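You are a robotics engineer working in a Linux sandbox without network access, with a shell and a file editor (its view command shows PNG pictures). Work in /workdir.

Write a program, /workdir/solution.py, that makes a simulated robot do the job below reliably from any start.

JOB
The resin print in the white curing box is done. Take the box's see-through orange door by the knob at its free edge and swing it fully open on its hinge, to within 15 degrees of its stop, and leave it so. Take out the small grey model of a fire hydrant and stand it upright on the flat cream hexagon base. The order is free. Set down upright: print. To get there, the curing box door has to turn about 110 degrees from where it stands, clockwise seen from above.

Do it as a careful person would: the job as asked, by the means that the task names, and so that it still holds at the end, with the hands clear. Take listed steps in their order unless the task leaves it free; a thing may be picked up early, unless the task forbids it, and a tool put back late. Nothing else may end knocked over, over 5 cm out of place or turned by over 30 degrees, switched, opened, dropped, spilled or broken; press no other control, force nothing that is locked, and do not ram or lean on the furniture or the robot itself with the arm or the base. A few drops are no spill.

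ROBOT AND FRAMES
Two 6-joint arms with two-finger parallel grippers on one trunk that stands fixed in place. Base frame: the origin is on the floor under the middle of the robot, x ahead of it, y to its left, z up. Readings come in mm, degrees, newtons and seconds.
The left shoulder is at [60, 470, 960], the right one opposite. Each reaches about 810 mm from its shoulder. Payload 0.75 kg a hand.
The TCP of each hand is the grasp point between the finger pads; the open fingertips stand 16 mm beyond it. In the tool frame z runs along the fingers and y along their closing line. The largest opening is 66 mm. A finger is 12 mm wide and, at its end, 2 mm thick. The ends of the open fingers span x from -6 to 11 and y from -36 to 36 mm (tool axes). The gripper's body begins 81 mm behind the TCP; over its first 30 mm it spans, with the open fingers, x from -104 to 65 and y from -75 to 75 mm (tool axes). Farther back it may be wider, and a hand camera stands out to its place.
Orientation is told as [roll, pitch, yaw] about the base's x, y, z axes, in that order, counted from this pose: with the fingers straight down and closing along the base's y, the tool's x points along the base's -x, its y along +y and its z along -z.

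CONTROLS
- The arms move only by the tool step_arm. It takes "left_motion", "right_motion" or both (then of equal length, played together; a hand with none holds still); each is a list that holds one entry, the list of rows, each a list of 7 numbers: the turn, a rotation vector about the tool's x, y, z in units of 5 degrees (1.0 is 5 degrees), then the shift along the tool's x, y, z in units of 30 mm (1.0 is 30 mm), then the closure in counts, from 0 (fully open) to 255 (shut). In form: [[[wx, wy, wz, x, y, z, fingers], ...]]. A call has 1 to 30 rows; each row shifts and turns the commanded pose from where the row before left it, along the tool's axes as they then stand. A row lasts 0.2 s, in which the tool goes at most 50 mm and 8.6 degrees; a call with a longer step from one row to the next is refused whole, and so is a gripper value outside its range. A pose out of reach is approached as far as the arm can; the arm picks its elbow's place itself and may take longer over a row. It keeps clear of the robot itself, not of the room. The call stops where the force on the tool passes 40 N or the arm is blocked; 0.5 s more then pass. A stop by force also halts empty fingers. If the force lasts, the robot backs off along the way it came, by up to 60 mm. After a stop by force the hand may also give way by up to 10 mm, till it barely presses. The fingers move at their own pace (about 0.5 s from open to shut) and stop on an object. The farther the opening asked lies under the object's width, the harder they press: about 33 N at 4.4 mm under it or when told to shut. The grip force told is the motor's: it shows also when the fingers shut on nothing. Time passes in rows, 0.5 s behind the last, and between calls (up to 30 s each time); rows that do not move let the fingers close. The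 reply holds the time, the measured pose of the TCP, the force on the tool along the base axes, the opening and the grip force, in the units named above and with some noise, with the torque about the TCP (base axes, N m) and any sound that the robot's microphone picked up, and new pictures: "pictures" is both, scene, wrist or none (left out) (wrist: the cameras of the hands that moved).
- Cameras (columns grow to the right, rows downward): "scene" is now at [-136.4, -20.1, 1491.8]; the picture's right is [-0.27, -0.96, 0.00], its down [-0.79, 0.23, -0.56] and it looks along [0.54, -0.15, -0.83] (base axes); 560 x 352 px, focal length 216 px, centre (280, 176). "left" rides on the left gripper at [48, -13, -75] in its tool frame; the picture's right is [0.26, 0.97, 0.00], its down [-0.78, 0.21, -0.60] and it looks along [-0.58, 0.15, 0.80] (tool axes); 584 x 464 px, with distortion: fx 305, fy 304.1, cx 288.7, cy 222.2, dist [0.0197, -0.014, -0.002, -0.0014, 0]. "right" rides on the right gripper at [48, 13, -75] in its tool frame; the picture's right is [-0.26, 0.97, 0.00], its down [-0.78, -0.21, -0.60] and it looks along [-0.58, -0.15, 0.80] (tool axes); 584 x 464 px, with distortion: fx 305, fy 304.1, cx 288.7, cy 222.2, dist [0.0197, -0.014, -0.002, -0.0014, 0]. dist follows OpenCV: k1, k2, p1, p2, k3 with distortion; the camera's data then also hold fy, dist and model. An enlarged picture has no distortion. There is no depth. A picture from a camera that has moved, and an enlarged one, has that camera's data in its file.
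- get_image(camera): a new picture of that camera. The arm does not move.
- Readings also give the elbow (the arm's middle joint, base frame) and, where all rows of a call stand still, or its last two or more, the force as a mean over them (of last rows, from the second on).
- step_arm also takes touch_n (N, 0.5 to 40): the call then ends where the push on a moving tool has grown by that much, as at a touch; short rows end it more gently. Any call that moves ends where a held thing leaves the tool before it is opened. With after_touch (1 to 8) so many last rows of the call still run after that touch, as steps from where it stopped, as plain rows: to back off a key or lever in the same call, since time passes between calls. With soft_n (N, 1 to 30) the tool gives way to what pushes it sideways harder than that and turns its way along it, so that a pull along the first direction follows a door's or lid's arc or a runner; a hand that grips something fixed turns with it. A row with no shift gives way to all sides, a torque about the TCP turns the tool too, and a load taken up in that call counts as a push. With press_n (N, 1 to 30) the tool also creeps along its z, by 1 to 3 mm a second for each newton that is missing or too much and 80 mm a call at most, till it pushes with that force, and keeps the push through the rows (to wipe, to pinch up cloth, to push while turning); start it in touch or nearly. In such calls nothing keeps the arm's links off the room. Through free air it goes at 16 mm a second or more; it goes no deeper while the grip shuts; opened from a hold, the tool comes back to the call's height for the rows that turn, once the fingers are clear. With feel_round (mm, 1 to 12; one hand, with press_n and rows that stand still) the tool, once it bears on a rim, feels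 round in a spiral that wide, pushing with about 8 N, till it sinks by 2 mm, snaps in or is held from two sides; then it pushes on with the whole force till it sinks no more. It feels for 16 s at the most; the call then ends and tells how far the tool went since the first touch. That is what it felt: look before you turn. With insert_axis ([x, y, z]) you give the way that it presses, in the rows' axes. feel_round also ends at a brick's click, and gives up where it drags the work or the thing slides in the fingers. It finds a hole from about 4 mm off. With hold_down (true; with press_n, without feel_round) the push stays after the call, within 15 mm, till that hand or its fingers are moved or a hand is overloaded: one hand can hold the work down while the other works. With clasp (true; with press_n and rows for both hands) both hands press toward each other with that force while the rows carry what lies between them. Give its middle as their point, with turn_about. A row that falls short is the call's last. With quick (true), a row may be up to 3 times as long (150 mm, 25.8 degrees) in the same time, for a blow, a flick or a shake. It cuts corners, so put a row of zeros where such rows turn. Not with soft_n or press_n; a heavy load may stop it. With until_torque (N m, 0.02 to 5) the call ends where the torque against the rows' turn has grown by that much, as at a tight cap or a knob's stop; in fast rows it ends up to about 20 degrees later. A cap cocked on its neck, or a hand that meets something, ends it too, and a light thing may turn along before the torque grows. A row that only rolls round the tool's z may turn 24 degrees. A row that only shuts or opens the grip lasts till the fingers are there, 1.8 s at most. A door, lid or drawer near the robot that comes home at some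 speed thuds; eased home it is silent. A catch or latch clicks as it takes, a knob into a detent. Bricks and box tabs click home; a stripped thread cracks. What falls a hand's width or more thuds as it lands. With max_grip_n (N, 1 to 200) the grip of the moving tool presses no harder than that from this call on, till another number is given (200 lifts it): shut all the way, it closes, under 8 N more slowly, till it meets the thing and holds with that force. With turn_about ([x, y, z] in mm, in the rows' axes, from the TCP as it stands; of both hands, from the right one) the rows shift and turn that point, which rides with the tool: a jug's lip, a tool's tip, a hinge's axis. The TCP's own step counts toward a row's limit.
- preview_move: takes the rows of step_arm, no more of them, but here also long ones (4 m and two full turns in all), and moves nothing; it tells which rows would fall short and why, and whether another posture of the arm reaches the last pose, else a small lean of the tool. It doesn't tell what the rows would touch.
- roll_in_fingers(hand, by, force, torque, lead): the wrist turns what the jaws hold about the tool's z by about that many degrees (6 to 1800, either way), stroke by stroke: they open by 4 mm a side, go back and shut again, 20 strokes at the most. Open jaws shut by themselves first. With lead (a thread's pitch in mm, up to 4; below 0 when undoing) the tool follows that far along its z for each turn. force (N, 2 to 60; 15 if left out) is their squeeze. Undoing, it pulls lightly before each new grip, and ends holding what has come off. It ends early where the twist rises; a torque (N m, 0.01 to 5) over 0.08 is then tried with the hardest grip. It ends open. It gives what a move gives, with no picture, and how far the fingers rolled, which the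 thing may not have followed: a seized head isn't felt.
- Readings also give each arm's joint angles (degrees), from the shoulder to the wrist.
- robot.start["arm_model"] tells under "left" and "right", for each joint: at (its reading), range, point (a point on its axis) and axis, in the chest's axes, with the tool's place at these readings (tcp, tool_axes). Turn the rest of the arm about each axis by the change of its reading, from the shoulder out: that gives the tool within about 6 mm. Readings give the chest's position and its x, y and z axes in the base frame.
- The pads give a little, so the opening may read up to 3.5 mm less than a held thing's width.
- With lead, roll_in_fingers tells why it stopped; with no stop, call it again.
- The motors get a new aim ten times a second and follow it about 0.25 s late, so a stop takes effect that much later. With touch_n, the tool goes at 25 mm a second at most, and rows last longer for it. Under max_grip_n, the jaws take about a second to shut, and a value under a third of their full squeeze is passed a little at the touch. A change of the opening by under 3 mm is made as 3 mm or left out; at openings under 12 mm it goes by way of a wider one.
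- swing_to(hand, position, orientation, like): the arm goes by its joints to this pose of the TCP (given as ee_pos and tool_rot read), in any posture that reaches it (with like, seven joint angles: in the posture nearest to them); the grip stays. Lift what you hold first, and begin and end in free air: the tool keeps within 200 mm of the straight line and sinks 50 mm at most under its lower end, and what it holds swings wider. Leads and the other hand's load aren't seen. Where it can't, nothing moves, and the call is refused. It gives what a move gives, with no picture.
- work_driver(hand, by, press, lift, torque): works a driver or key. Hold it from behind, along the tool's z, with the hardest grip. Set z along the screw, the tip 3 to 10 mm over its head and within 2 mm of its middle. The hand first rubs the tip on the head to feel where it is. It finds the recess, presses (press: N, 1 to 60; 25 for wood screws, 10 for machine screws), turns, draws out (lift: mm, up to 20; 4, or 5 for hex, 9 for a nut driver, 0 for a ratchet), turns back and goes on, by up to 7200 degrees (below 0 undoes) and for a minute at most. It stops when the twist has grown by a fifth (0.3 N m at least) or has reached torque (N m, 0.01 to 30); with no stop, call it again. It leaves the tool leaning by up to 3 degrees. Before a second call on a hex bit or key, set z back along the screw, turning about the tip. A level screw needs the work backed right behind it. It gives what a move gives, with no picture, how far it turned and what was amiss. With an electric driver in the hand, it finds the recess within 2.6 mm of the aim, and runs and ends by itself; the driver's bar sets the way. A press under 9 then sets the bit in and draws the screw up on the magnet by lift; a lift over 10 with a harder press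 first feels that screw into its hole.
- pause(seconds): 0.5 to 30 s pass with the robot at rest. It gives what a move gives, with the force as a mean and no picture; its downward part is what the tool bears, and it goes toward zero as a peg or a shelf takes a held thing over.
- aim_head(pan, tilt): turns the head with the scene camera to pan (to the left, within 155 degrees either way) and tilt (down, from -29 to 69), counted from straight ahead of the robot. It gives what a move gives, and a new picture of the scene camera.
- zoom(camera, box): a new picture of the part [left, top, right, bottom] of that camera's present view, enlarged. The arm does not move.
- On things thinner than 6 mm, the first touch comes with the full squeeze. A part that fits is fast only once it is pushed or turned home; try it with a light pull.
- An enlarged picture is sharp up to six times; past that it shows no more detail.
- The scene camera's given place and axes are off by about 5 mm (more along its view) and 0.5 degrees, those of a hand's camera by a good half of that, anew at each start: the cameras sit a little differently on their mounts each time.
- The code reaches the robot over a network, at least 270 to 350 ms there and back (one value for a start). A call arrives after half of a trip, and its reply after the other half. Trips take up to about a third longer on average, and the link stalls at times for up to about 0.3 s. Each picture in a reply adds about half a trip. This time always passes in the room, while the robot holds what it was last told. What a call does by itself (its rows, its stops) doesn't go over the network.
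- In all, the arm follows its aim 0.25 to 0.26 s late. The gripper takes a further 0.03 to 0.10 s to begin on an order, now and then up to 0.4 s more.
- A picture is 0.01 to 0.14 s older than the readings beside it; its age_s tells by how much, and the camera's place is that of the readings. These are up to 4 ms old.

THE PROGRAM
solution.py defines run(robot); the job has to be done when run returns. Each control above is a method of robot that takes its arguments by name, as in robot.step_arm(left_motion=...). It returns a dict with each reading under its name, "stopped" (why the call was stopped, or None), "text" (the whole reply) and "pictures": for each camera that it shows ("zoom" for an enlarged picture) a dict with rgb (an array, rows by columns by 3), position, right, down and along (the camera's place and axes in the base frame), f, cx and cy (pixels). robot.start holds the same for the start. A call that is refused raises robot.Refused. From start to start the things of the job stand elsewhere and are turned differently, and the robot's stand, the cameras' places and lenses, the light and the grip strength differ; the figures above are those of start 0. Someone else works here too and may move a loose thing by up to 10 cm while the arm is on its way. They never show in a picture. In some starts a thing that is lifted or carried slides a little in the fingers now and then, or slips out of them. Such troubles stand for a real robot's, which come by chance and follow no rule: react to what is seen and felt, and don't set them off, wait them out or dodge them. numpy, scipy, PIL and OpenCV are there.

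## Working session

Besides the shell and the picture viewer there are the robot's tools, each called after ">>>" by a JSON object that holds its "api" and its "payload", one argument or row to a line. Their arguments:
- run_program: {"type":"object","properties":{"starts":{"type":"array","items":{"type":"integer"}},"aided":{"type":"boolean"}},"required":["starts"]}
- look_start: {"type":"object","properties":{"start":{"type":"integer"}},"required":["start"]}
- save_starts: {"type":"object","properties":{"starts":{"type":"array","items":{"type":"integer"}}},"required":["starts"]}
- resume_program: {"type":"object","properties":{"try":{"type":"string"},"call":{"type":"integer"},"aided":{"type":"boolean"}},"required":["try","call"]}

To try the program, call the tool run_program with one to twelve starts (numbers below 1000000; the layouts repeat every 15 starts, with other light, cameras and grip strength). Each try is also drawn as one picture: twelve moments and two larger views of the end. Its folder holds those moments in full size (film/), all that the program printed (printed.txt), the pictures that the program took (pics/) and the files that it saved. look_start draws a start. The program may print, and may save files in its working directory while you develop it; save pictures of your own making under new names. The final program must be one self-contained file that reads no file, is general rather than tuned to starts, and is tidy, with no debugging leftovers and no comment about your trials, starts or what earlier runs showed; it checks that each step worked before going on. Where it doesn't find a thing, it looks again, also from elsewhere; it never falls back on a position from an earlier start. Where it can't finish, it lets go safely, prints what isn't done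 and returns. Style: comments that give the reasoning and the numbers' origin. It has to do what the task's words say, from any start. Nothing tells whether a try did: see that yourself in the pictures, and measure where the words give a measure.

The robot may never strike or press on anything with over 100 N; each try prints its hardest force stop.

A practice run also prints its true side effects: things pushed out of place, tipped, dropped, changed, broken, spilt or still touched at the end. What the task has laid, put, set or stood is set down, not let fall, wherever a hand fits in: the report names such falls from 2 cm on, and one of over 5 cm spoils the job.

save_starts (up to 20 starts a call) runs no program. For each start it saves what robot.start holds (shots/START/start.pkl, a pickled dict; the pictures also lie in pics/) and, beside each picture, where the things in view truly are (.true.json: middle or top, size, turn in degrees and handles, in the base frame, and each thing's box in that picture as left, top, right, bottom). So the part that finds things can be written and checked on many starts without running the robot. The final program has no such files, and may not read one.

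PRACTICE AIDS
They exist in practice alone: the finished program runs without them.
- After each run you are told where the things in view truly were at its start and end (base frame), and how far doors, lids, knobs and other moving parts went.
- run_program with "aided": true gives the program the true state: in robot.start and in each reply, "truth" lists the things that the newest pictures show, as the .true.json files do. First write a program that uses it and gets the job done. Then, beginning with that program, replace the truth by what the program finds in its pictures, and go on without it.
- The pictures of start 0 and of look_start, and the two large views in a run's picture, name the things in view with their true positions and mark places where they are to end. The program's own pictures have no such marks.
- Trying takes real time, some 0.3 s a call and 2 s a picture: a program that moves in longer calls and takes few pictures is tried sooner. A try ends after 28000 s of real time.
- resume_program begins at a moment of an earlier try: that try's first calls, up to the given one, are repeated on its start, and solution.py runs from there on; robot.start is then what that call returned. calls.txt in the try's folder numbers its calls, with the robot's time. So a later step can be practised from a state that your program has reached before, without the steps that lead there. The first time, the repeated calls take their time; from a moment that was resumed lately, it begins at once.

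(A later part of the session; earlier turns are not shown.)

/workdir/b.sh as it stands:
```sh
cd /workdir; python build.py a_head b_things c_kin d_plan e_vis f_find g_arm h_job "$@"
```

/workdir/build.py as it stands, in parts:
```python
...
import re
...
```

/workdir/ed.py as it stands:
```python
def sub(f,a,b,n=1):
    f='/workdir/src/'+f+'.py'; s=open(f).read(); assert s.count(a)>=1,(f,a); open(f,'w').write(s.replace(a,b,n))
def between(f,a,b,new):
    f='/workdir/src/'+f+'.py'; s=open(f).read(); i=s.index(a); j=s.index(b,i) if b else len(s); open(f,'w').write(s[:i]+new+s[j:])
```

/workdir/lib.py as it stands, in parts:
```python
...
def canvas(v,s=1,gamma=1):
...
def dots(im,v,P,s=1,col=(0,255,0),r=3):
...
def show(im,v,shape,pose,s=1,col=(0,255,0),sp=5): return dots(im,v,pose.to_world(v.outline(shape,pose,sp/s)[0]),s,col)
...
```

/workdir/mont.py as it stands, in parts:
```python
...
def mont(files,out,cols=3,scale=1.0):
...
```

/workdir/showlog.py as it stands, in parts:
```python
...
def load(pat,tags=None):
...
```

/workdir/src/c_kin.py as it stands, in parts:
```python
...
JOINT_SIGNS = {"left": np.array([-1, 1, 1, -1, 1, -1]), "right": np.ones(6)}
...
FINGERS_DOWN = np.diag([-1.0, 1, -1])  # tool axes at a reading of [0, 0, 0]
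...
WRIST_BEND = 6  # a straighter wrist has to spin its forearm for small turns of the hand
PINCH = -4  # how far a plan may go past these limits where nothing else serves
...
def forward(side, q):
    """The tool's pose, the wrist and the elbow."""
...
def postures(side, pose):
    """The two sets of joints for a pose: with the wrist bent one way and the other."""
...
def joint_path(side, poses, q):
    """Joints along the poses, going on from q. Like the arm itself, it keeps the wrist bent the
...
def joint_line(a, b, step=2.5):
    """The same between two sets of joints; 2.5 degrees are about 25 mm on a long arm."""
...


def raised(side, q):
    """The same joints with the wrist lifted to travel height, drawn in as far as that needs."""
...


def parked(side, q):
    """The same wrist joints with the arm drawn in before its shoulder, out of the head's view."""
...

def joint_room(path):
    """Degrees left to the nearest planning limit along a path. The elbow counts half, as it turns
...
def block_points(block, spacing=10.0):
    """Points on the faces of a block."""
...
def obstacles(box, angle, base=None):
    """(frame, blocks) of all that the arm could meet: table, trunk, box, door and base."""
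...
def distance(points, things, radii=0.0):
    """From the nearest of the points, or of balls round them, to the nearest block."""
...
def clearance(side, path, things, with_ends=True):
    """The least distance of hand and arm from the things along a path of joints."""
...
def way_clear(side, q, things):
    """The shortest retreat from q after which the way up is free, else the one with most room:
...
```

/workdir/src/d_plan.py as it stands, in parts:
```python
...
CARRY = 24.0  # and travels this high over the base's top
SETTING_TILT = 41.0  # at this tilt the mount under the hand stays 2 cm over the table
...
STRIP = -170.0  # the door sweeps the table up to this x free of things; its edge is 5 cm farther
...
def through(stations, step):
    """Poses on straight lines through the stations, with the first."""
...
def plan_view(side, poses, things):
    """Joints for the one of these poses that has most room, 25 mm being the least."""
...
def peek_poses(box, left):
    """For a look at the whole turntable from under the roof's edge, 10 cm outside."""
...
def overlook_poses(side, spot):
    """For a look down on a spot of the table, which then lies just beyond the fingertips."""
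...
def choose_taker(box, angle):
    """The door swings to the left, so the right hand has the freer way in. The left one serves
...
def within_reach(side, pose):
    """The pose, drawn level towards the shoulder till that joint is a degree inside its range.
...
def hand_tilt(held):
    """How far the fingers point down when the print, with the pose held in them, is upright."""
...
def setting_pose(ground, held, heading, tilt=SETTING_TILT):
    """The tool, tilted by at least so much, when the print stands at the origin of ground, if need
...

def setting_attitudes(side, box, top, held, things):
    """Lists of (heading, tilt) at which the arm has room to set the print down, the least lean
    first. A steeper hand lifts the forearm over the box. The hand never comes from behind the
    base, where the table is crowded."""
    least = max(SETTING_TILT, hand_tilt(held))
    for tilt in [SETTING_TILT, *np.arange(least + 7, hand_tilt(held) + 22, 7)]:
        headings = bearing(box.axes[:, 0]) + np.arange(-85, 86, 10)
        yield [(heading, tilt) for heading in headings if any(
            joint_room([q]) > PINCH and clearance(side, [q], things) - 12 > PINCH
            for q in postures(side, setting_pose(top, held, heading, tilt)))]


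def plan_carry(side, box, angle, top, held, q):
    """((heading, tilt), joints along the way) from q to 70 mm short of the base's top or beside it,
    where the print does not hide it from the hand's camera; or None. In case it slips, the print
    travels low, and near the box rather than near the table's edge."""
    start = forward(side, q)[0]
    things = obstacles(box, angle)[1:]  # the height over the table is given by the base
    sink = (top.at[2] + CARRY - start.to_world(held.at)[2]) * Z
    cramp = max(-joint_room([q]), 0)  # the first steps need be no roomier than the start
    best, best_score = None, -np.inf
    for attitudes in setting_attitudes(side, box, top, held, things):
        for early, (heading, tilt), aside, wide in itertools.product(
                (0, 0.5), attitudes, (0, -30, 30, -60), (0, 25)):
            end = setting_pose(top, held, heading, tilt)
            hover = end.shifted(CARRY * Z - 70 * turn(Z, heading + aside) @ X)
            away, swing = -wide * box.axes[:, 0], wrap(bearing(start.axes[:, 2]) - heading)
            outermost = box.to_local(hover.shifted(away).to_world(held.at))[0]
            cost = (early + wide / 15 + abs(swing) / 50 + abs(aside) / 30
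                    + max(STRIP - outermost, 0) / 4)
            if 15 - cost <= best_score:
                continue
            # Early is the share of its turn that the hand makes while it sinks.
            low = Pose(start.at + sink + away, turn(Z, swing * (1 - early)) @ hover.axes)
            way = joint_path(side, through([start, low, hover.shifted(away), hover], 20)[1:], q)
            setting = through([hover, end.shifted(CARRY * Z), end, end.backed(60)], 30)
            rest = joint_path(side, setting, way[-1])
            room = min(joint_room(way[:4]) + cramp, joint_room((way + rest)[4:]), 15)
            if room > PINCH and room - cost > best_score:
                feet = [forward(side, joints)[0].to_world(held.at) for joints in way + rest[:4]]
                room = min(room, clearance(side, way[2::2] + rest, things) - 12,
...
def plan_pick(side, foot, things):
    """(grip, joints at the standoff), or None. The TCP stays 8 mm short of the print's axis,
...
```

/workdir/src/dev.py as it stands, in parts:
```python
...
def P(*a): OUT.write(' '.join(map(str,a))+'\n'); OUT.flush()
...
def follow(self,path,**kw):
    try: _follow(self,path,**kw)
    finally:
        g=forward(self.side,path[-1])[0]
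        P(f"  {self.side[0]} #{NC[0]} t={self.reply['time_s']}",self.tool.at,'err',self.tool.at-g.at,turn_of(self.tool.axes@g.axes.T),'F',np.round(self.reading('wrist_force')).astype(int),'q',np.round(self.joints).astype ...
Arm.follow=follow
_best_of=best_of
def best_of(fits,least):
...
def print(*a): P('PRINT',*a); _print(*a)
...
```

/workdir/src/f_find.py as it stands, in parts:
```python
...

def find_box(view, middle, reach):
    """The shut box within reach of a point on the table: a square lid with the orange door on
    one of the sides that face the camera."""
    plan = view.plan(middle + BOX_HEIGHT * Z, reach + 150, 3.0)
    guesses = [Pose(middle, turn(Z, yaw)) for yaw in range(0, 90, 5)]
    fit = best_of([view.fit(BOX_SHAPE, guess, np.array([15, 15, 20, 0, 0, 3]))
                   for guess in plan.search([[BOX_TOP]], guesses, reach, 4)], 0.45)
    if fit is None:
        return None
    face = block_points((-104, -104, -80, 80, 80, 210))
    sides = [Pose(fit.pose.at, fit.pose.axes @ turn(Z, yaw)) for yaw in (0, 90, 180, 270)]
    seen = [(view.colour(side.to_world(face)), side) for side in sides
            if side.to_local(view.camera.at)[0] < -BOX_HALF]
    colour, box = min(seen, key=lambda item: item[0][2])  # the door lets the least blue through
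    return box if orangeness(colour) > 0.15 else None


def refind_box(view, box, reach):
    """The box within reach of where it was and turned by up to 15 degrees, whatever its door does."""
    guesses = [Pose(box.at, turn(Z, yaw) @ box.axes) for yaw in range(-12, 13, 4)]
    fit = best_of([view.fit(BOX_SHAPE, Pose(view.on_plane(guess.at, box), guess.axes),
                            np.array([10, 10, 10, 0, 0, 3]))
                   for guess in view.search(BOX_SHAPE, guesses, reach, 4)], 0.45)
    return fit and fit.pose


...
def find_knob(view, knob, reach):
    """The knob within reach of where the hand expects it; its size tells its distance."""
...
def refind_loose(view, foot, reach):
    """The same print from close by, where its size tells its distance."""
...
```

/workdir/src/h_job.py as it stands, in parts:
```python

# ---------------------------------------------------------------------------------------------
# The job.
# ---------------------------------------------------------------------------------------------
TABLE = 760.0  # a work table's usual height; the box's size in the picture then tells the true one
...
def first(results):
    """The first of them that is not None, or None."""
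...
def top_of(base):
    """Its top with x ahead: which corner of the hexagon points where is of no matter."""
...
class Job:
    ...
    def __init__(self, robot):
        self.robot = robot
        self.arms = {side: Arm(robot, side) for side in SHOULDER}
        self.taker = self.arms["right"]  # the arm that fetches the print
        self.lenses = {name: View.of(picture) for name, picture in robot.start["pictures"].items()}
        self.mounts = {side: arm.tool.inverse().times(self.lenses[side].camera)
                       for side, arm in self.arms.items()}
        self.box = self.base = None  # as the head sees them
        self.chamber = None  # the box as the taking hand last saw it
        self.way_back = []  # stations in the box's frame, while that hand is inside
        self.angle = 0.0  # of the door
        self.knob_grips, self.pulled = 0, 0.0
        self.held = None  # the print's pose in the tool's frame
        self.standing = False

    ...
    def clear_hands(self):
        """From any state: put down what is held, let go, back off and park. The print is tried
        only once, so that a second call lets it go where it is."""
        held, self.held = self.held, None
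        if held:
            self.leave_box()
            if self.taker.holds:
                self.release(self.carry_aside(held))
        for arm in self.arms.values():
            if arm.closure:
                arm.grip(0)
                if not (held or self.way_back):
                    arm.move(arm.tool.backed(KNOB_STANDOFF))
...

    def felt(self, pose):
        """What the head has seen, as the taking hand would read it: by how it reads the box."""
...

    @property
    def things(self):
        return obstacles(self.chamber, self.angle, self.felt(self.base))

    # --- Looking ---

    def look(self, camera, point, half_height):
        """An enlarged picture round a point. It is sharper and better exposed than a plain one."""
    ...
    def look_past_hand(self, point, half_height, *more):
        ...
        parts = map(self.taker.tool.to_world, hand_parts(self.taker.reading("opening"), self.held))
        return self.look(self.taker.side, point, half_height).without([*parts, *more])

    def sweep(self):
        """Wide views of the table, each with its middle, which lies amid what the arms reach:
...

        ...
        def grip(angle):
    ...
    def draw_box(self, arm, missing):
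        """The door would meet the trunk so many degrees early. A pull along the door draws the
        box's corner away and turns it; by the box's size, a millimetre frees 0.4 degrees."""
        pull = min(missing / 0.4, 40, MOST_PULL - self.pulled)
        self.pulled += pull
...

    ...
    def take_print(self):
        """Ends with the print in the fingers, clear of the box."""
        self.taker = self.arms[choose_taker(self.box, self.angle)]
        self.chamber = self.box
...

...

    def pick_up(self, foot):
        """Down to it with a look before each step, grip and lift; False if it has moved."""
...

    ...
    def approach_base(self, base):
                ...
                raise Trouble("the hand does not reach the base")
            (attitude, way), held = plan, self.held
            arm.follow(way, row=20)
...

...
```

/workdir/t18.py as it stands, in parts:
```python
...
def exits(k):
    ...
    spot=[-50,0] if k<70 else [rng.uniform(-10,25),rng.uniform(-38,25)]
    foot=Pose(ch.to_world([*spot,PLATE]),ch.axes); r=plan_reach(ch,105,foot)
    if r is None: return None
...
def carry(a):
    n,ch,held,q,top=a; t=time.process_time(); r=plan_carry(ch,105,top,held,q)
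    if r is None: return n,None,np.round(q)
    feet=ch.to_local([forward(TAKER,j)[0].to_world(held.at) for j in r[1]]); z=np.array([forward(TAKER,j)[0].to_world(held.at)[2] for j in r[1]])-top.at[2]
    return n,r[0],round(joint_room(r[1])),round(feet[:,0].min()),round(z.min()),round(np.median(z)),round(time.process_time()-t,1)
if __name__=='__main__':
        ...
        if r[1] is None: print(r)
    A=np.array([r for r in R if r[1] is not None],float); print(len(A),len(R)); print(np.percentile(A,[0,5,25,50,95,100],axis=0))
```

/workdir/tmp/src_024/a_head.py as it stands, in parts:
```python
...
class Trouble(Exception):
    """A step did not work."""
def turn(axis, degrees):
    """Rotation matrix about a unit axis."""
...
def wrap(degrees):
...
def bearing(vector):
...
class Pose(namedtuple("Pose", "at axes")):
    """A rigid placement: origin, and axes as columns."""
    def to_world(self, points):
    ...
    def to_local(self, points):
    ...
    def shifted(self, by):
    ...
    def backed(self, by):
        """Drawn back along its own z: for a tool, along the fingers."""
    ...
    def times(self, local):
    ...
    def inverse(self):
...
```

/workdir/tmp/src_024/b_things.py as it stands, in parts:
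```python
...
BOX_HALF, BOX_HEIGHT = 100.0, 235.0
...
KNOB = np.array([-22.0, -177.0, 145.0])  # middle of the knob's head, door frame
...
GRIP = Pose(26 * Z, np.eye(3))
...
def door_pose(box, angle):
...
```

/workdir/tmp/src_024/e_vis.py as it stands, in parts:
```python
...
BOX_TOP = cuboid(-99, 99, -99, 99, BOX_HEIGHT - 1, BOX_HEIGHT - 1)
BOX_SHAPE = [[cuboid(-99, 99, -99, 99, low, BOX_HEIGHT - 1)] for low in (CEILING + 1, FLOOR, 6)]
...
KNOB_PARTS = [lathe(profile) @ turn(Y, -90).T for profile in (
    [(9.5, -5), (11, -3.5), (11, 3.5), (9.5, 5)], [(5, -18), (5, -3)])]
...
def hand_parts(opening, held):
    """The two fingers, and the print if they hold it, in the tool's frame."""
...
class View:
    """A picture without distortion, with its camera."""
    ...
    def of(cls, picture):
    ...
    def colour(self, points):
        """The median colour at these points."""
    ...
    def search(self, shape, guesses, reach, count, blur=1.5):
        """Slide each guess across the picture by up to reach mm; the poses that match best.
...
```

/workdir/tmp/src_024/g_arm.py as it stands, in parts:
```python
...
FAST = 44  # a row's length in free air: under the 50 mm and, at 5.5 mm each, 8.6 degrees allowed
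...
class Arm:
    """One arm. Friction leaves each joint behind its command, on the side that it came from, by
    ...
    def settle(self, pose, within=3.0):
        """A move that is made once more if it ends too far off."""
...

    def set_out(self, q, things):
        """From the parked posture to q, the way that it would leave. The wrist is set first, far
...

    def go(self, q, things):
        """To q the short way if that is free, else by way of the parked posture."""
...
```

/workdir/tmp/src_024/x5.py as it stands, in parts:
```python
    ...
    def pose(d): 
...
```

```bash
cd /workdir && cat > /tmp/e.py <<'E'
from ed import *
between('f_find','def find_box','    if fit is None','''def find_box(view, middle, reach):
    """The shut box within reach of a point on the table: a white square lid with the orange door
    on one of the sides that face the camera."""
    def is_white(fit):  # the lid shows brighter than 220, wood and floor darker than 130
        return view.colour(fit.pose.to_world(block_points((-80, 80, -80, 80, 235, 235))))[1] > 160

    plan = view.plan(middle + BOX_HEIGHT * Z, reach + 150, 3.0)
    guesses = [Pose(middle, turn(Z, yaw)) for yaw in range(0, 90, 5)]
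    fits = [view.fit(BOX_SHAPE, guess, np.array([15, 15, 20, 0, 0, 3]))
            for guess in plan.search([[BOX_TOP]], guesses, reach, 4)]
    fit = best_of(filter(is_white, fits), 0.45)
''')
sub('f_find','"""The box within reach of where it was and turned by up to 15 degrees, whatever its door does."""','"""The box within reach and 15 degrees of where it was, whatever its door does."""')
between('d_plan','def setting_attitudes','''
# ---------------------------------------------------------------------------------------------
# Planning for a print that has slipped''','''def setting_attitudes(side, box, top, held, things):
    """(heading, tilt, cost) at which the arm has room to set the print down. A steeper hand lifts
    the forearm over the box, but leans the print, by 21 degrees at most. The hand never comes
    from the back of the table, which is crowded."""
    least = max(SETTING_TILT, hand_tilt(held))
    for tilt, heading in itertools.product(
            [SETTING_TILT, *np.arange(least + 7, hand_tilt(held) + 21.5, 7)],
            bearing(box.axes[:, 0]) + np.arange(-85, 86, 10)):
        if any(joint_room([q]) > PINCH and clearance(side, [q], things) - 12 > PINCH
               for q in postures(side, setting_pose(top, held, heading, tilt))):
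            yield heading, tilt, 4 + (tilt - least) / 3 if tilt > least else 0


def plan_carry(side, box, angle, top, held, q):
    """((heading, tilt), joints along the way) from q to 70 mm short of the base's top or beside it,
    where the print does not hide it from the hand's camera; or None. In case it slips, the print
    travels low, and near the box rather than near the table's edge."""
    start = forward(side, q)[0]
    things = obstacles(box, angle)[1:]  # the height over the table is given by the base
    sink = (top.at[2] + CARRY - start.to_world(held.at)[2]) * Z
    cramp = max(-joint_room([q]), 0)  # the first steps need be no roomier than the start
    best, best_score = None, -np.inf
    for (heading, tilt, cost), early, aside, wide in itertools.product(
            setting_attitudes(side, box, top, held, things), (0, 0.5), (0, -30, 30, -60), (0, 25)):
        end = setting_pose(top, held, heading, tilt)
        hover = end.shifted(CARRY * Z - 70 * turn(Z, heading + aside) @ X)
        away, swing = -wide * box.axes[:, 0], wrap(bearing(start.axes[:, 2]) - heading)
        outermost = box.to_local(hover.shifted(away).to_world(held.at))[0]
        cost += early + wide / 15 + abs(swing) / 50 + abs(aside) / 30 + max(STRIP - outermost, 0) / 4
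        if 15 - cost <= best_score:
            continue
        # Early is the share of its turn that the hand makes while it sinks.
        low = Pose(start.at + sink + away, turn(Z, swing * (1 - early)) @ hover.axes)
        way = joint_path(side, through([start, low, hover.shifted(away), hover], 20)[1:], q)
        setting = through([hover, end.shifted(CARRY * Z), end, end.backed(60)], 30)
        rest = joint_path(side, setting, way[-1])
        room = min(joint_room(way[:4]) + cramp, joint_room((way + rest)[4:]), 15)
        if room > PINCH and room - cost > best_score:
            feet = [forward(side, joints)[0].to_world(held.at) for joints in way + rest[:4]]
            room = min(room, clearance(side, way[2::2] + rest, things) - 12,
                       distance(feet, things) - 35)
            if room > PINCH and room - cost > best_score:
                best, best_score = ((heading, tilt), way), room - cost
    return best

''')
sub('d_plan','cost += early + wide / 15 + abs(swing) / 50 + abs(aside) / 30 + max(STRIP - outermost, 0) / 4','''cost += early + wide / 15 + abs(swing) / 50 + abs(aside) / 30
        cost += max(STRIP - outermost, 0) / 4''')
s=open('src/h_job.py').read().replace('self.taker.side','self.side')
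open('src/h_job.py','w').write(s)
sub('h_job','''        self.taker = self.arms["right"]  # the arm that fetches the print
''','''        self.side = "right"  # of the arm that fetches the print
''')
sub('h_job','self.taker = self.arms[choose_taker(self.box, self.angle)]','self.side = choose_taker(self.box, self.angle)')
sub('h_job','''    def felt(self''','''    @property
    def taker(self):
        return self.arms[self.side]

    def felt(self''')
sub('h_job','''    def sweep(self):''','''    def view_from(self, poses):
        self.taker.go(plan_view(self.side, poses, self.things), self.things)

    def sweep(self):''')
sub('h_job','self.taker.go(plan_view(self.side, peek_poses(self.chamber, left), self.things), self.things)','self.view_from(peek_poses(self.chamber, left))')
sub('h_job','self.taker.go(plan_view(self.side, overlook_poses(self.side, spot), self.things), self.things)','self.view_from(overlook_poses(self.side, spot))')
sub('h_job','''            foot = foot and refind_loose(self.look(self.side, foot.to_world(GRIP.at), 55), foot, 20)
''','''            foot = foot and self.see_closely(foot, 20, 55)
''')
sub('h_job','''            seen = refind_loose(self.look(self.side, foot.to_world(GRIP.at), 45 + reach), foot, reach)
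''','''            seen = self.see_closely(foot, reach, 45 + reach)
''')
sub('h_job','''    def pick_up(self''','''    def see_closely(self, foot, reach, half_height):
        return refind_loose(self.look(self.side, foot.to_world(GRIP.at), half_height), foot, reach)

    def pick_up(self''')
sub('h_job','''        plan = plan_pick(self.side, foot, self.things) or plan_pick(self.side, foot, self.things[:-1])
''','''        plan = first(plan_pick(self.side, foot, self.things[:end]) for end in (None, -1))
''')
sub('h_job','''            arm.settle(within_reach(self.side, grip.shifted(foot.to_world(GRIP.at) - planned).backed(back)))
''','''            aim = grip.shifted(foot.to_world(GRIP.at) - planned).backed(back)
            arm.settle(within_reach(self.side, aim))
''')
sub('h_job','''                arm.settle(within_reach(self.side, self.chamber.times(step.shifted(spot - planned))))
''','''                aim = self.chamber.times(step.shifted(spot - planned))
                arm.settle(within_reach(self.side, aim))
''')
sub('h_job','''            plan = plan_carry(self.side, self.chamber, self.angle, top_of(base), self.held, arm.joints)
''','''            held = self.held
            plan = plan_carry(self.side, self.chamber, self.angle, top_of(base), held, arm.joints)
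''')
sub('h_job','(attitude, way), held = plan, self.held','attitude, way = plan')
sub('h_job',"by the box's size, a millimetre frees 0.4 degrees.","by the box's size, a millimetre frees 0.4 degrees\n        or more.")
E
python /tmp/e.py; sh b.sh dev;  awk 'length>100{print FILENAME":"FNR": "length": "$0}' src/[a-h]_*.py; sed -i "s/plan_carry(ch/plan_carry(TAKER,ch/; s/plan_reach(ch/plan_reach(TAKER,ch/; s/return n,r\[0\],/return n,*r[0],/; 1a TAKER='right'" t18.py; sed -i 's/^    A=np.array(\[r for r in R if r\[1\] is not None\],float);/    A=np.array([r for r in R if r[1] is not None],float); print([(int(a[0]),int(a[2])) for a in A if a[2]>41]);/' t18.py; timeout 560 python t18.py
```

```text
1639 lines
no reach [72, 77, 108]
(3, None, array([  40.,   27.,  110., -181.,    6.,    6.]))
(12, None, array([  47.,   30.,  112., -152.,   21.,  -21.]))
(12, None, array([ 50.,  31.,  95., -70.,  23., -98.]))
(3, None, array([  40.,   31.,  112., -178.,   23.,    1.]))
(3, None, array([  44.,   31.,  116., -163.,   31.,   -9.]))
(12, None, array([  43.,   28.,  109., -159.,   13.,  -19.]))
(5, None, array([  45.,   34.,  113., -161.,   28.,   -6.]))
[]
116 123
[[   0.   -30.9   41.   -11.  -238.    20.    21.     0.4]
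 [   0.   -13.1   41.     1.  -181.    21.8   23.     0.5]
 [   3.    -3.2   41.     5.  -175.    24.    24.     0.8]
 [   6.5    6.4   41.     9.  -170.    24.    25.     1.1]
 [  14.    71.2   41.    24.  -151.    26.    28.     2.8]
 [  14.   101.9   41.    26.  -146.    27.    29.     6.7]]
```

```bash
cd /workdir && cat > /tmp/e.py <<'E'
from ed import *
between('g_arm','    def set_out(','    def go(','''    def swing(self, q):
        """By the joints: the only way to bend the wrist over to its other side."""
        pose = forward(self.side, q)[0]
        angles = Rotation.from_matrix(pose.axes @ FINGERS_DOWN).as_euler("xyz", degrees=True)
        self.reply = self.robot.swing_to(
            hand=self.side, position=pose.at.tolist(), orientation=angles.tolist(),
            like=np.insert(q * JOINT_SIGNS[self.side], 2, 0).tolist())
        self.command = pose

    def set_out(self, q, things):
        """From the parked posture to q, the way that it would leave. The wrist is set first, far
        from everything, because swing_to takes a way of its own."""
        path = way_clear(self.side, q, things)[::-1]
        home, high = parked(self.side, path[0]), raised(self.side, path[0])
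        try:
            self.swing(home)
        except self.robot.Refused:  # too wide a way; on a straight wrist the rolls make none
            for bent in (self.joints, home):
                self.swing(np.r_[bent[:4], np.copysign(WRIST_BEND, bent[4]), bent[5]])
            self.swing(home)
        if np.abs(self.joints - home).max() > 15:
            raise Trouble(f"the {self.side} arm did not take the planned posture")
        down = joint_line(home, high, 4) + joint_line(high, path[0])
        self.follow(down + path[1:] + [q], row=FAST)

''')
sub('dev','''_best_of=best_of''','''_swing=Arm.swing
def swing(self,q):
    q0=self.joints
    try: _swing(self,q)
    except Exception as e: P('   REFUSED',e); raise
    finally: P('  swing',self.side,np.round(q0),np.round(q),np.round(self.joints))
Arm.swing=swing
_best_of=best_of''')
E
python /tmp/e.py; sh b.sh dev
```

```text
1655 lines
```

>>> {"api": "run_program", "payload": {
  "starts": [35,37,38,39],
  "aided": true
}}

```text
start 35: the program ran to its end; ended at 180 s after 80 calls; force stops 0; side effects: none; picture: runs/030_start35/film.png
truly, at the start (base frame, mm): curing box door middle [509.0, -63.0, 906.0], turned to 0.0 degrees (shut 0.0, open 110.0); hydrant print middle [543.0, -20.0, 851.0], turned 45.0 degrees; bare hexagon base middle [624.0, -200.0, 767.0], turned 116.0 degrees; curing box middle [580.0, 14.0, 877.0], turned 45.0 degrees; start key middle [551.0, -99.0, 793.0], slid to -0.0 (shut 0.0, open 2.0)
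truly, at the end (base frame, mm): curing box door middle [345.0, -39.0, 906.0], turned to 106.6 degrees (shut 0.0, open 110.0); hydrant print middle [625.0, -200.0, 802.0], turned 35.0 degrees; bare hexagon base middle [624.0, -200.0, 767.0], turned 116.0 degrees
truly, parts that move: curing box door turns from 0 (shut) to 110 (open) degrees: 0 at the start, 0 to 106.6 on the way, 106.6 at the end; start key slides from 0 (shut) to 2 (open) mm: -0 at the start, -0 to -0 on the way, -0 at the end; shaker switch turns from -9 (shut) to 9 (open) degrees: -9 at the start, -9 to -9 on the way, -9 at the end; shaker cup slides from 0 (shut) to 4 (open) mm: -0 at the start, -0 to -0 on the way, -0 at the end; turntable switch turns from -9 (shut) to 9 (open) degrees: -9 at the start, -9 to -9 on the way, -9 at the end; curing plate turns from 0 (shut) to 360 (open) degrees: -0.1 at the start, -0.1 to 0.8 on the way, 0.8 at the end
The door is open.
The print stands on the base.

start 37: the program ran to its end; ended at 177 s after 87 calls; force stops 0; side effects: none; picture: runs/030_start37/film.png
truly, at the start (base frame, mm): curing box door middle [544.0, -27.0, 906.0], turned to 0.0 degrees (shut 0.0, open 110.0); bare hexagon base middle [702.0, -229.0, 767.0], turned -72.0 degrees; curing box middle [615.0, 49.0, 877.0], turned 45.0 degrees; start key middle [587.0, -64.0, 793.0], slid to -0.0 (shut 0.0, open 2.0)
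truly, at the end (base frame, mm): curing box door middle [381.0, -3.0, 906.0], turned to 105.9 degrees (shut 0.0, open 110.0); hydrant print middle [704.0, -230.0, 802.0], turned 22.0 degrees; bare hexagon base middle [702.0, -229.0, 767.0], turned -72.0 degrees
truly, parts that move: curing box door turns from 0 (shut) to 110 (open) degrees: 0 at the start, 0 to 105.9 on the way, 105.9 at the end; start key slides from 0 (shut) to 2 (open) mm: -0 at the start, -0 to -0 on the way, -0 at the end; shaker switch turns from -9 (shut) to 9 (open) degrees: -9 at the start, -9 to -9 on the way, -9 at the end; shaker cup slides from 0 (shut) to 4 (open) mm: -0 at the start, -0 to -0 on the way, -0 at the end; turntable switch turns from -9 (shut) to 9 (open) degrees: -9 at the start, -9 to -9 on the way, -9 at the end; curing plate turns from 0 (shut) to 360 (open) degrees: 0.1 at the start, 0.1 to 0.7 on the way, 0.7 at the end
The door is open.
The print stands on the base.

start 38: the program ran to its end; ended at 195 s after 88 calls; force stops 0; side effects: none; picture: runs/030_start38/film.png
truly, at the start (base frame, mm): curing box door middle [473.0, -27.0, 906.0], turned to 0.0 degrees (shut 0.0, open 110.0); hydrant print middle [508.0, 16.0, 851.0], turned 45.0 degrees; bare hexagon base middle [514.0, -161.0, 767.0], turned 22.0 degrees; curing box middle [544.0, 49.0, 877.0], turned 45.0 degrees
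truly, at the end (base frame, mm): curing box door middle [308.0, 0.0, 906.0], turned to 108.6 degrees (shut 0.0, open 110.0); hydrant print middle [516.0, -158.0, 802.0], turned 30.0 degrees; bare hexagon base middle [514.0, -161.0, 767.0], turned 22.0 degrees
truly, parts that move: curing box door turns from 0 (shut) to 110 (open) degrees: 0 at the start, 0 to 108.6 on the way, 108.6 at the end; start key slides from 0 (shut) to 2 (open) mm: -0 at the start, -0 to -0 on the way, -0 at the end; shaker switch turns from -9 (shut) to 9 (open) degrees: -9 at the start, -9 to -9 on the way, -9 at the end; shaker cup slides from 0 (shut) to 4 (open) mm: -0 at the start, -0 to -0 on the way, -0 at the end; turntable switch turns from -9 (shut) to 9 (open) degrees: -9 at the start, -9 to -9 on the way, -9 at the end; curing plate turns from 0 (shut) to 360 (open) degrees: 0.1 at the start, -0.1 to 1.1 on the way, 0.8 at the end
The door is open.
The print stands on the base.

start 39: the program ran to its end; ended at 189 s after 83 calls; force stops 0; side effects: none; picture: runs/030_start39/film.png
truly, at the start (base frame, mm): curing box door middle [473.0, -27.0, 906.0], turned to 0.0 degrees (shut 0.0, open 110.0); bare hexagon base middle [622.0, -263.0, 767.0], turned 133.0 degrees; curing box middle [544.0, 49.0, 877.0], turned 45.0 degrees; curing plate middle [544.0, 49.0, 821.0], turned to 0.0 degrees (shut 0.0, open 360.0)
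truly, at the end (base frame, mm): curing box door middle [311.0, -8.0, 906.0], turned to 105.1 degrees (shut 0.0, open 110.0); hydrant print middle [625.0, -261.0, 802.0], turned 6.0 degrees; bare hexagon base middle [622.0, -263.0, 767.0], turned 133.0 degrees
truly, parts that move: curing box door turns from 0 (shut) to 110 (open) degrees: 0 at the start, 0 to 105.1 on the way, 105.1 at the end; curing plate turns from 0 (shut) to 360 (open) degrees: 0 at the start, -0.4 to 1.2 on the way, 1.2 at the end; start key slides from 0 (shut) to 2 (open) mm: -0 at the start, -0 to -0 on the way, -0 at the end; shaker switch turns from -9 (shut) to 9 (open) degrees: -9 at the start, -9 to -9 on the way, -9 at the end; shaker cup slides from 0 (shut) to 4 (open) mm: -0 at the start, -0 to -0 on the way, -0 at the end; turntable switch turns from -9 (shut) to 9 (open) degrees: -9 at the start, -9 to -9 on the way, -9 at the end
The door is open.
The print stands on the base.
```

```bash
cd /workdir && grep -h -B1 -A1 REFUSED runs/030*/dev.txt; cat runs/024_start35/pics/040_zoom.json | head -c 700; echo; cat > t27.py <<'E'
from lib import *
import json
from PIL import Image
def pic(run,n):
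    j=json.load(open(f'runs/{run}/pics/{n}.json')); j['rgb']=np.array(Image.open(f'runs/{run}/pics/{n}.png').convert('RGB')); return j
if __name__=='__main__':
    s=pickle.load(open('shots/5/start.pkl','rb'))
    j=pic('024_start35','000_left'); print(j.keys())
E
python t27.py; ls runs/024_start39/pics | grep png | tr '\n' ' '
```

```text
{"position": [315.8, -152.6, 929.3], "right": [0.2845, 0.865, 0.4132], "down": [0.1556, -0.467, 0.8705], "along": [0.9459, -0.1834, -0.2675], "f": 373.4, "cx": 296.6, "cy": 252.0, "age_s": 0.021}
dict_keys(['position', 'right', 'down', 'along', 'f', 'cx', 'cy', 'fy', 'dist', 'model', 'age_s', 'rgb'])
000_left.png 000_right.png 000_scene.png 004_scene.png 005_zoom.png 006_zoom.png 011_zoom.png 013_zoom.png 015_zoom.png 027_zoom.png 033_zoom.png 035_zoom.png 038_zoom.png 040_zoom.png 054_zoom.png 055_scene.png 056_zoom.png 057_zoom.png 058_zoom.png 063_zoom.png 066_zoom.png 068_zoom.png 071_zoom.png 073_zoom.png 075_zoom.png 078_zoom.png 083_zoom.png 086_zoom.png 087_zoom.png 089_zoom.png 090_zoom.png 095_zoom.png 096_zoom.png 111_zoom.png 112_scene.png 113_zoom.png 114_zoom.png 115_zoom.png 120_zoom.png 127_zoom.png 133_zoom.png 136_zoom.png 141_zoom.png 143_zoom.png 144_zoom.png 149_zoom.png 151_zoom.png 154_zoom.png 156_zoom.png 159_zoom.png 161_zoom.png 163_zoom.png 164_zoom.png 168_zoom.png 169_zoom.png 178_zoom.png 179_scene.png 180_zoom.png 181_zoom.png 182_zoom.png 
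```

>>> {"api": "resume_program", "payload": {
  "try": "024_start35",
  "call": 31,
  "aided": true
}}

```text
start 35: the program crashed; ended at 70 s after 0 calls; force stops 0; side effects: none; picture: runs/031_start35/film.png
truly, at the start (base frame, mm): curing box door middle [509.0, -63.0, 906.0], turned to 0.0 degrees (shut 0.0, open 110.0); hydrant print middle [543.0, -20.0, 851.0], turned 45.0 degrees; bare hexagon base middle [624.0, -200.0, 767.0], turned 116.0 degrees; curing box middle [580.0, 14.0, 877.0], turned 45.0 degrees; start key middle [551.0, -99.0, 793.0], slid to -0.0 (shut 0.0, open 2.0)
truly, at the end (base frame, mm): curing box door middle [437.0, -93.0, 906.0], turned to 44.0 degrees (shut 0.0, open 110.0); hydrant print middle [542.0, -20.0, 851.0], turned 45.0 degrees; bare hexagon base middle [624.0, -200.0, 767.0], turned 116.0 degrees; curing plate middle [579.0, 14.0, 821.0], turned to -0.1 degrees (shut 0.0, open 360.0); curing box middle [579.0, 14.0, 877.0], turned 45.0 degrees
truly, parts that move: curing box door turns from 0 (shut) to 110 (open) degrees: 0 at the start, 0 to 51.8 on the way, 44 at the end; start key slides from 0 (shut) to 2 (open) mm: -0 at the start, -0 to -0 on the way, -0 at the end; shaker switch turns from -9 (shut) to 9 (open) degrees: -9 at the start, -9 to -9 on the way, -9 at the end; shaker cup slides from 0 (shut) to 4 (open) mm: -0 at the start, -0 to -0 on the way, -0 at the end; curing plate turns from 0 (shut) to 360 (open) degrees: -0.1 at the start, -0.1 to -0.1 on the way, -0.1 at the end
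Traceback (most recent call last):
  File "solution.py", line 1654, in run
    try: _run(Rec(robot))
         ~~~~^^^^^^^^^^^^
  File "solution.py", line 1561, in run
    job = Job(robot)
  File "solution.py", line 1175, in __init__
    self.mounts = {side: arm.tool.inverse().times(self.lenses[side].camera)
                                                  ~~~~~~~~~~~^^^^^^
KeyError: 'left'
```

```bash
cd /workdir && grep -E "find_knob|plan_swing|  l #" runs/030_start35/dev.txt | head -16 | cut -c1-150; cat > t28.py <<'E'
from t27 import *
from scipy.spatial.transform import Rotation
s=pickle.load(open('shots/5/start.pkl','rb'))
def tool(r,side): return Pose(np.array(r[side+'_ee_pos'],float),Rotation.from_euler('xyz',r[side+'_tool_rot'],degrees=True).as_matrix()@FINGERS_DOWN)
mount=tool(s,'left').inverse().times(View.of(s['pictures']['left']).camera)
box=Pose(np.array([580,14,760.]),turn(Z,45)); ims=[]
for names,ang in ((('033','035','038','040'),52),(('051','053','055'),44)):
  knob=door_pose(box,ang).times(Pose(KNOB,np.eye(3)))
  for n in names:
    v=View.of(pic('024_start35',n+'_zoom')); t=v.camera.times(mount.inverse())
    k=find_knob(v,knob,40); print(n,Q,k.at,'in tool',t.to_local(k.at),'axis in tool',t.axes.T@k.axes[:,0]); knob=k
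    if n in('040','055','038'):
        im=canvas(v,1); show(im,v,[KNOB_PARTS],k); dots(im,v,t.at,1,(0,0,255),12)
        for p in hand_parts(66,None): dots(im,v,t.to_world(p[:8]),1,(255,0,255),8)
        ims.append(im)
mont(ims,'tmp/m.png',3,1)
E
python t28.py
```

```text
  l #1 t=4.8 [ 284.8  471.1 1069.3] err [ 0.6  1.  -1. ] [-0.9 -0.1 -0. ] F [13 -1  6] q [  1 -26 114  -1  91 -53] op 66.0
plan_swing Swing(side='right', tilt=30, twist=30, goal=52, joints= 0.8
[2] find_knob [0.99, 0.99, 0.98] [ 552.  -131.8  909.7] moved [19.6  0.3 -5.8] [0. 0. 0.]
[3] find_knob [0.94, 0.94, 0.71] [ 552.  -132.2  909.1] moved [-0.  -0.3 -0.6] [0. 0. 0.]
[4] find_knob [0.99, 0.69, 0.65] [ 551.4 -132.6  908.9] moved [-0.6 -0.5 -0.2] [0. 0. 0.]
plan_swing Swing(side='right', tilt=50, twist=15, goal=106.0, joints= 0.7
[6] find_knob [0.96, 0.95, 0.87] [ 396.2 -165.8  899.5] moved [ 14.7  -0.7 -16.5] [0. 0. 0.]
[7] find_knob [0.93, 0.63, 0.62] [ 397.6 -167.1  901.3] moved [ 1.4 -1.3  1.9] [0. 0. 0.]
[8] find_knob [0.91, 0.82, 0.67] [ 397.7 -167.3  902.2] moved [ 0.1 -0.2  0.9] [0. 0. 0.]
033 [0.95, 0.95, 0.95, 0.95, 0.88, 0.54] [ 393.7 -165.   899.7] in tool [-1.2 -1.  91. ] axis in tool [-0.7  0.4  0.6]
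035 [0.93, 0.65, 0.65, 0.64, 0.57, 0.46] [ 395.8 -166.6  901.1] in tool [-4.1  0.6 24.8] axis in tool [-0.7  0.4  0.6]
038 [0.82, 0.82, 0.71, 0.49, 0.48, 0.4] [ 396.  -167.   901.6] in tool [-1.3 -0.5 -0.3] axis in tool [-0.7  0.4  0.6]
040 [0.9, 0.59, 0.57, 0.56, 0.54, 0.42] [ 395.4 -166.9  902.3] in tool [ 3.  -2.1 -3.5] axis in tool [-0.7  0.4  0.6]
051 [0.97, 0.97, 0.96, 0.59, 0.57, 0.39] [ 418.2 -168.7  902.5] in tool [ 0.5 -4.8 84.9] axis in tool [-0.7  0.3  0.6]
053 [0.97, 0.67, 0.64, 0.63, 0.6, 0.47] [ 420.5 -170.4  902.7] in tool [-2.4 -0.2 25.6] axis in tool [-0.7  0.3  0.6]
055 [0.94, 0.83, 0.54, 0.49, 0.46, 0.36] [ 419.8 -171.1  903.5] in tool [-0.1 -0.2 -1.6] axis in tool [-0.7  0.3  0.6]
```

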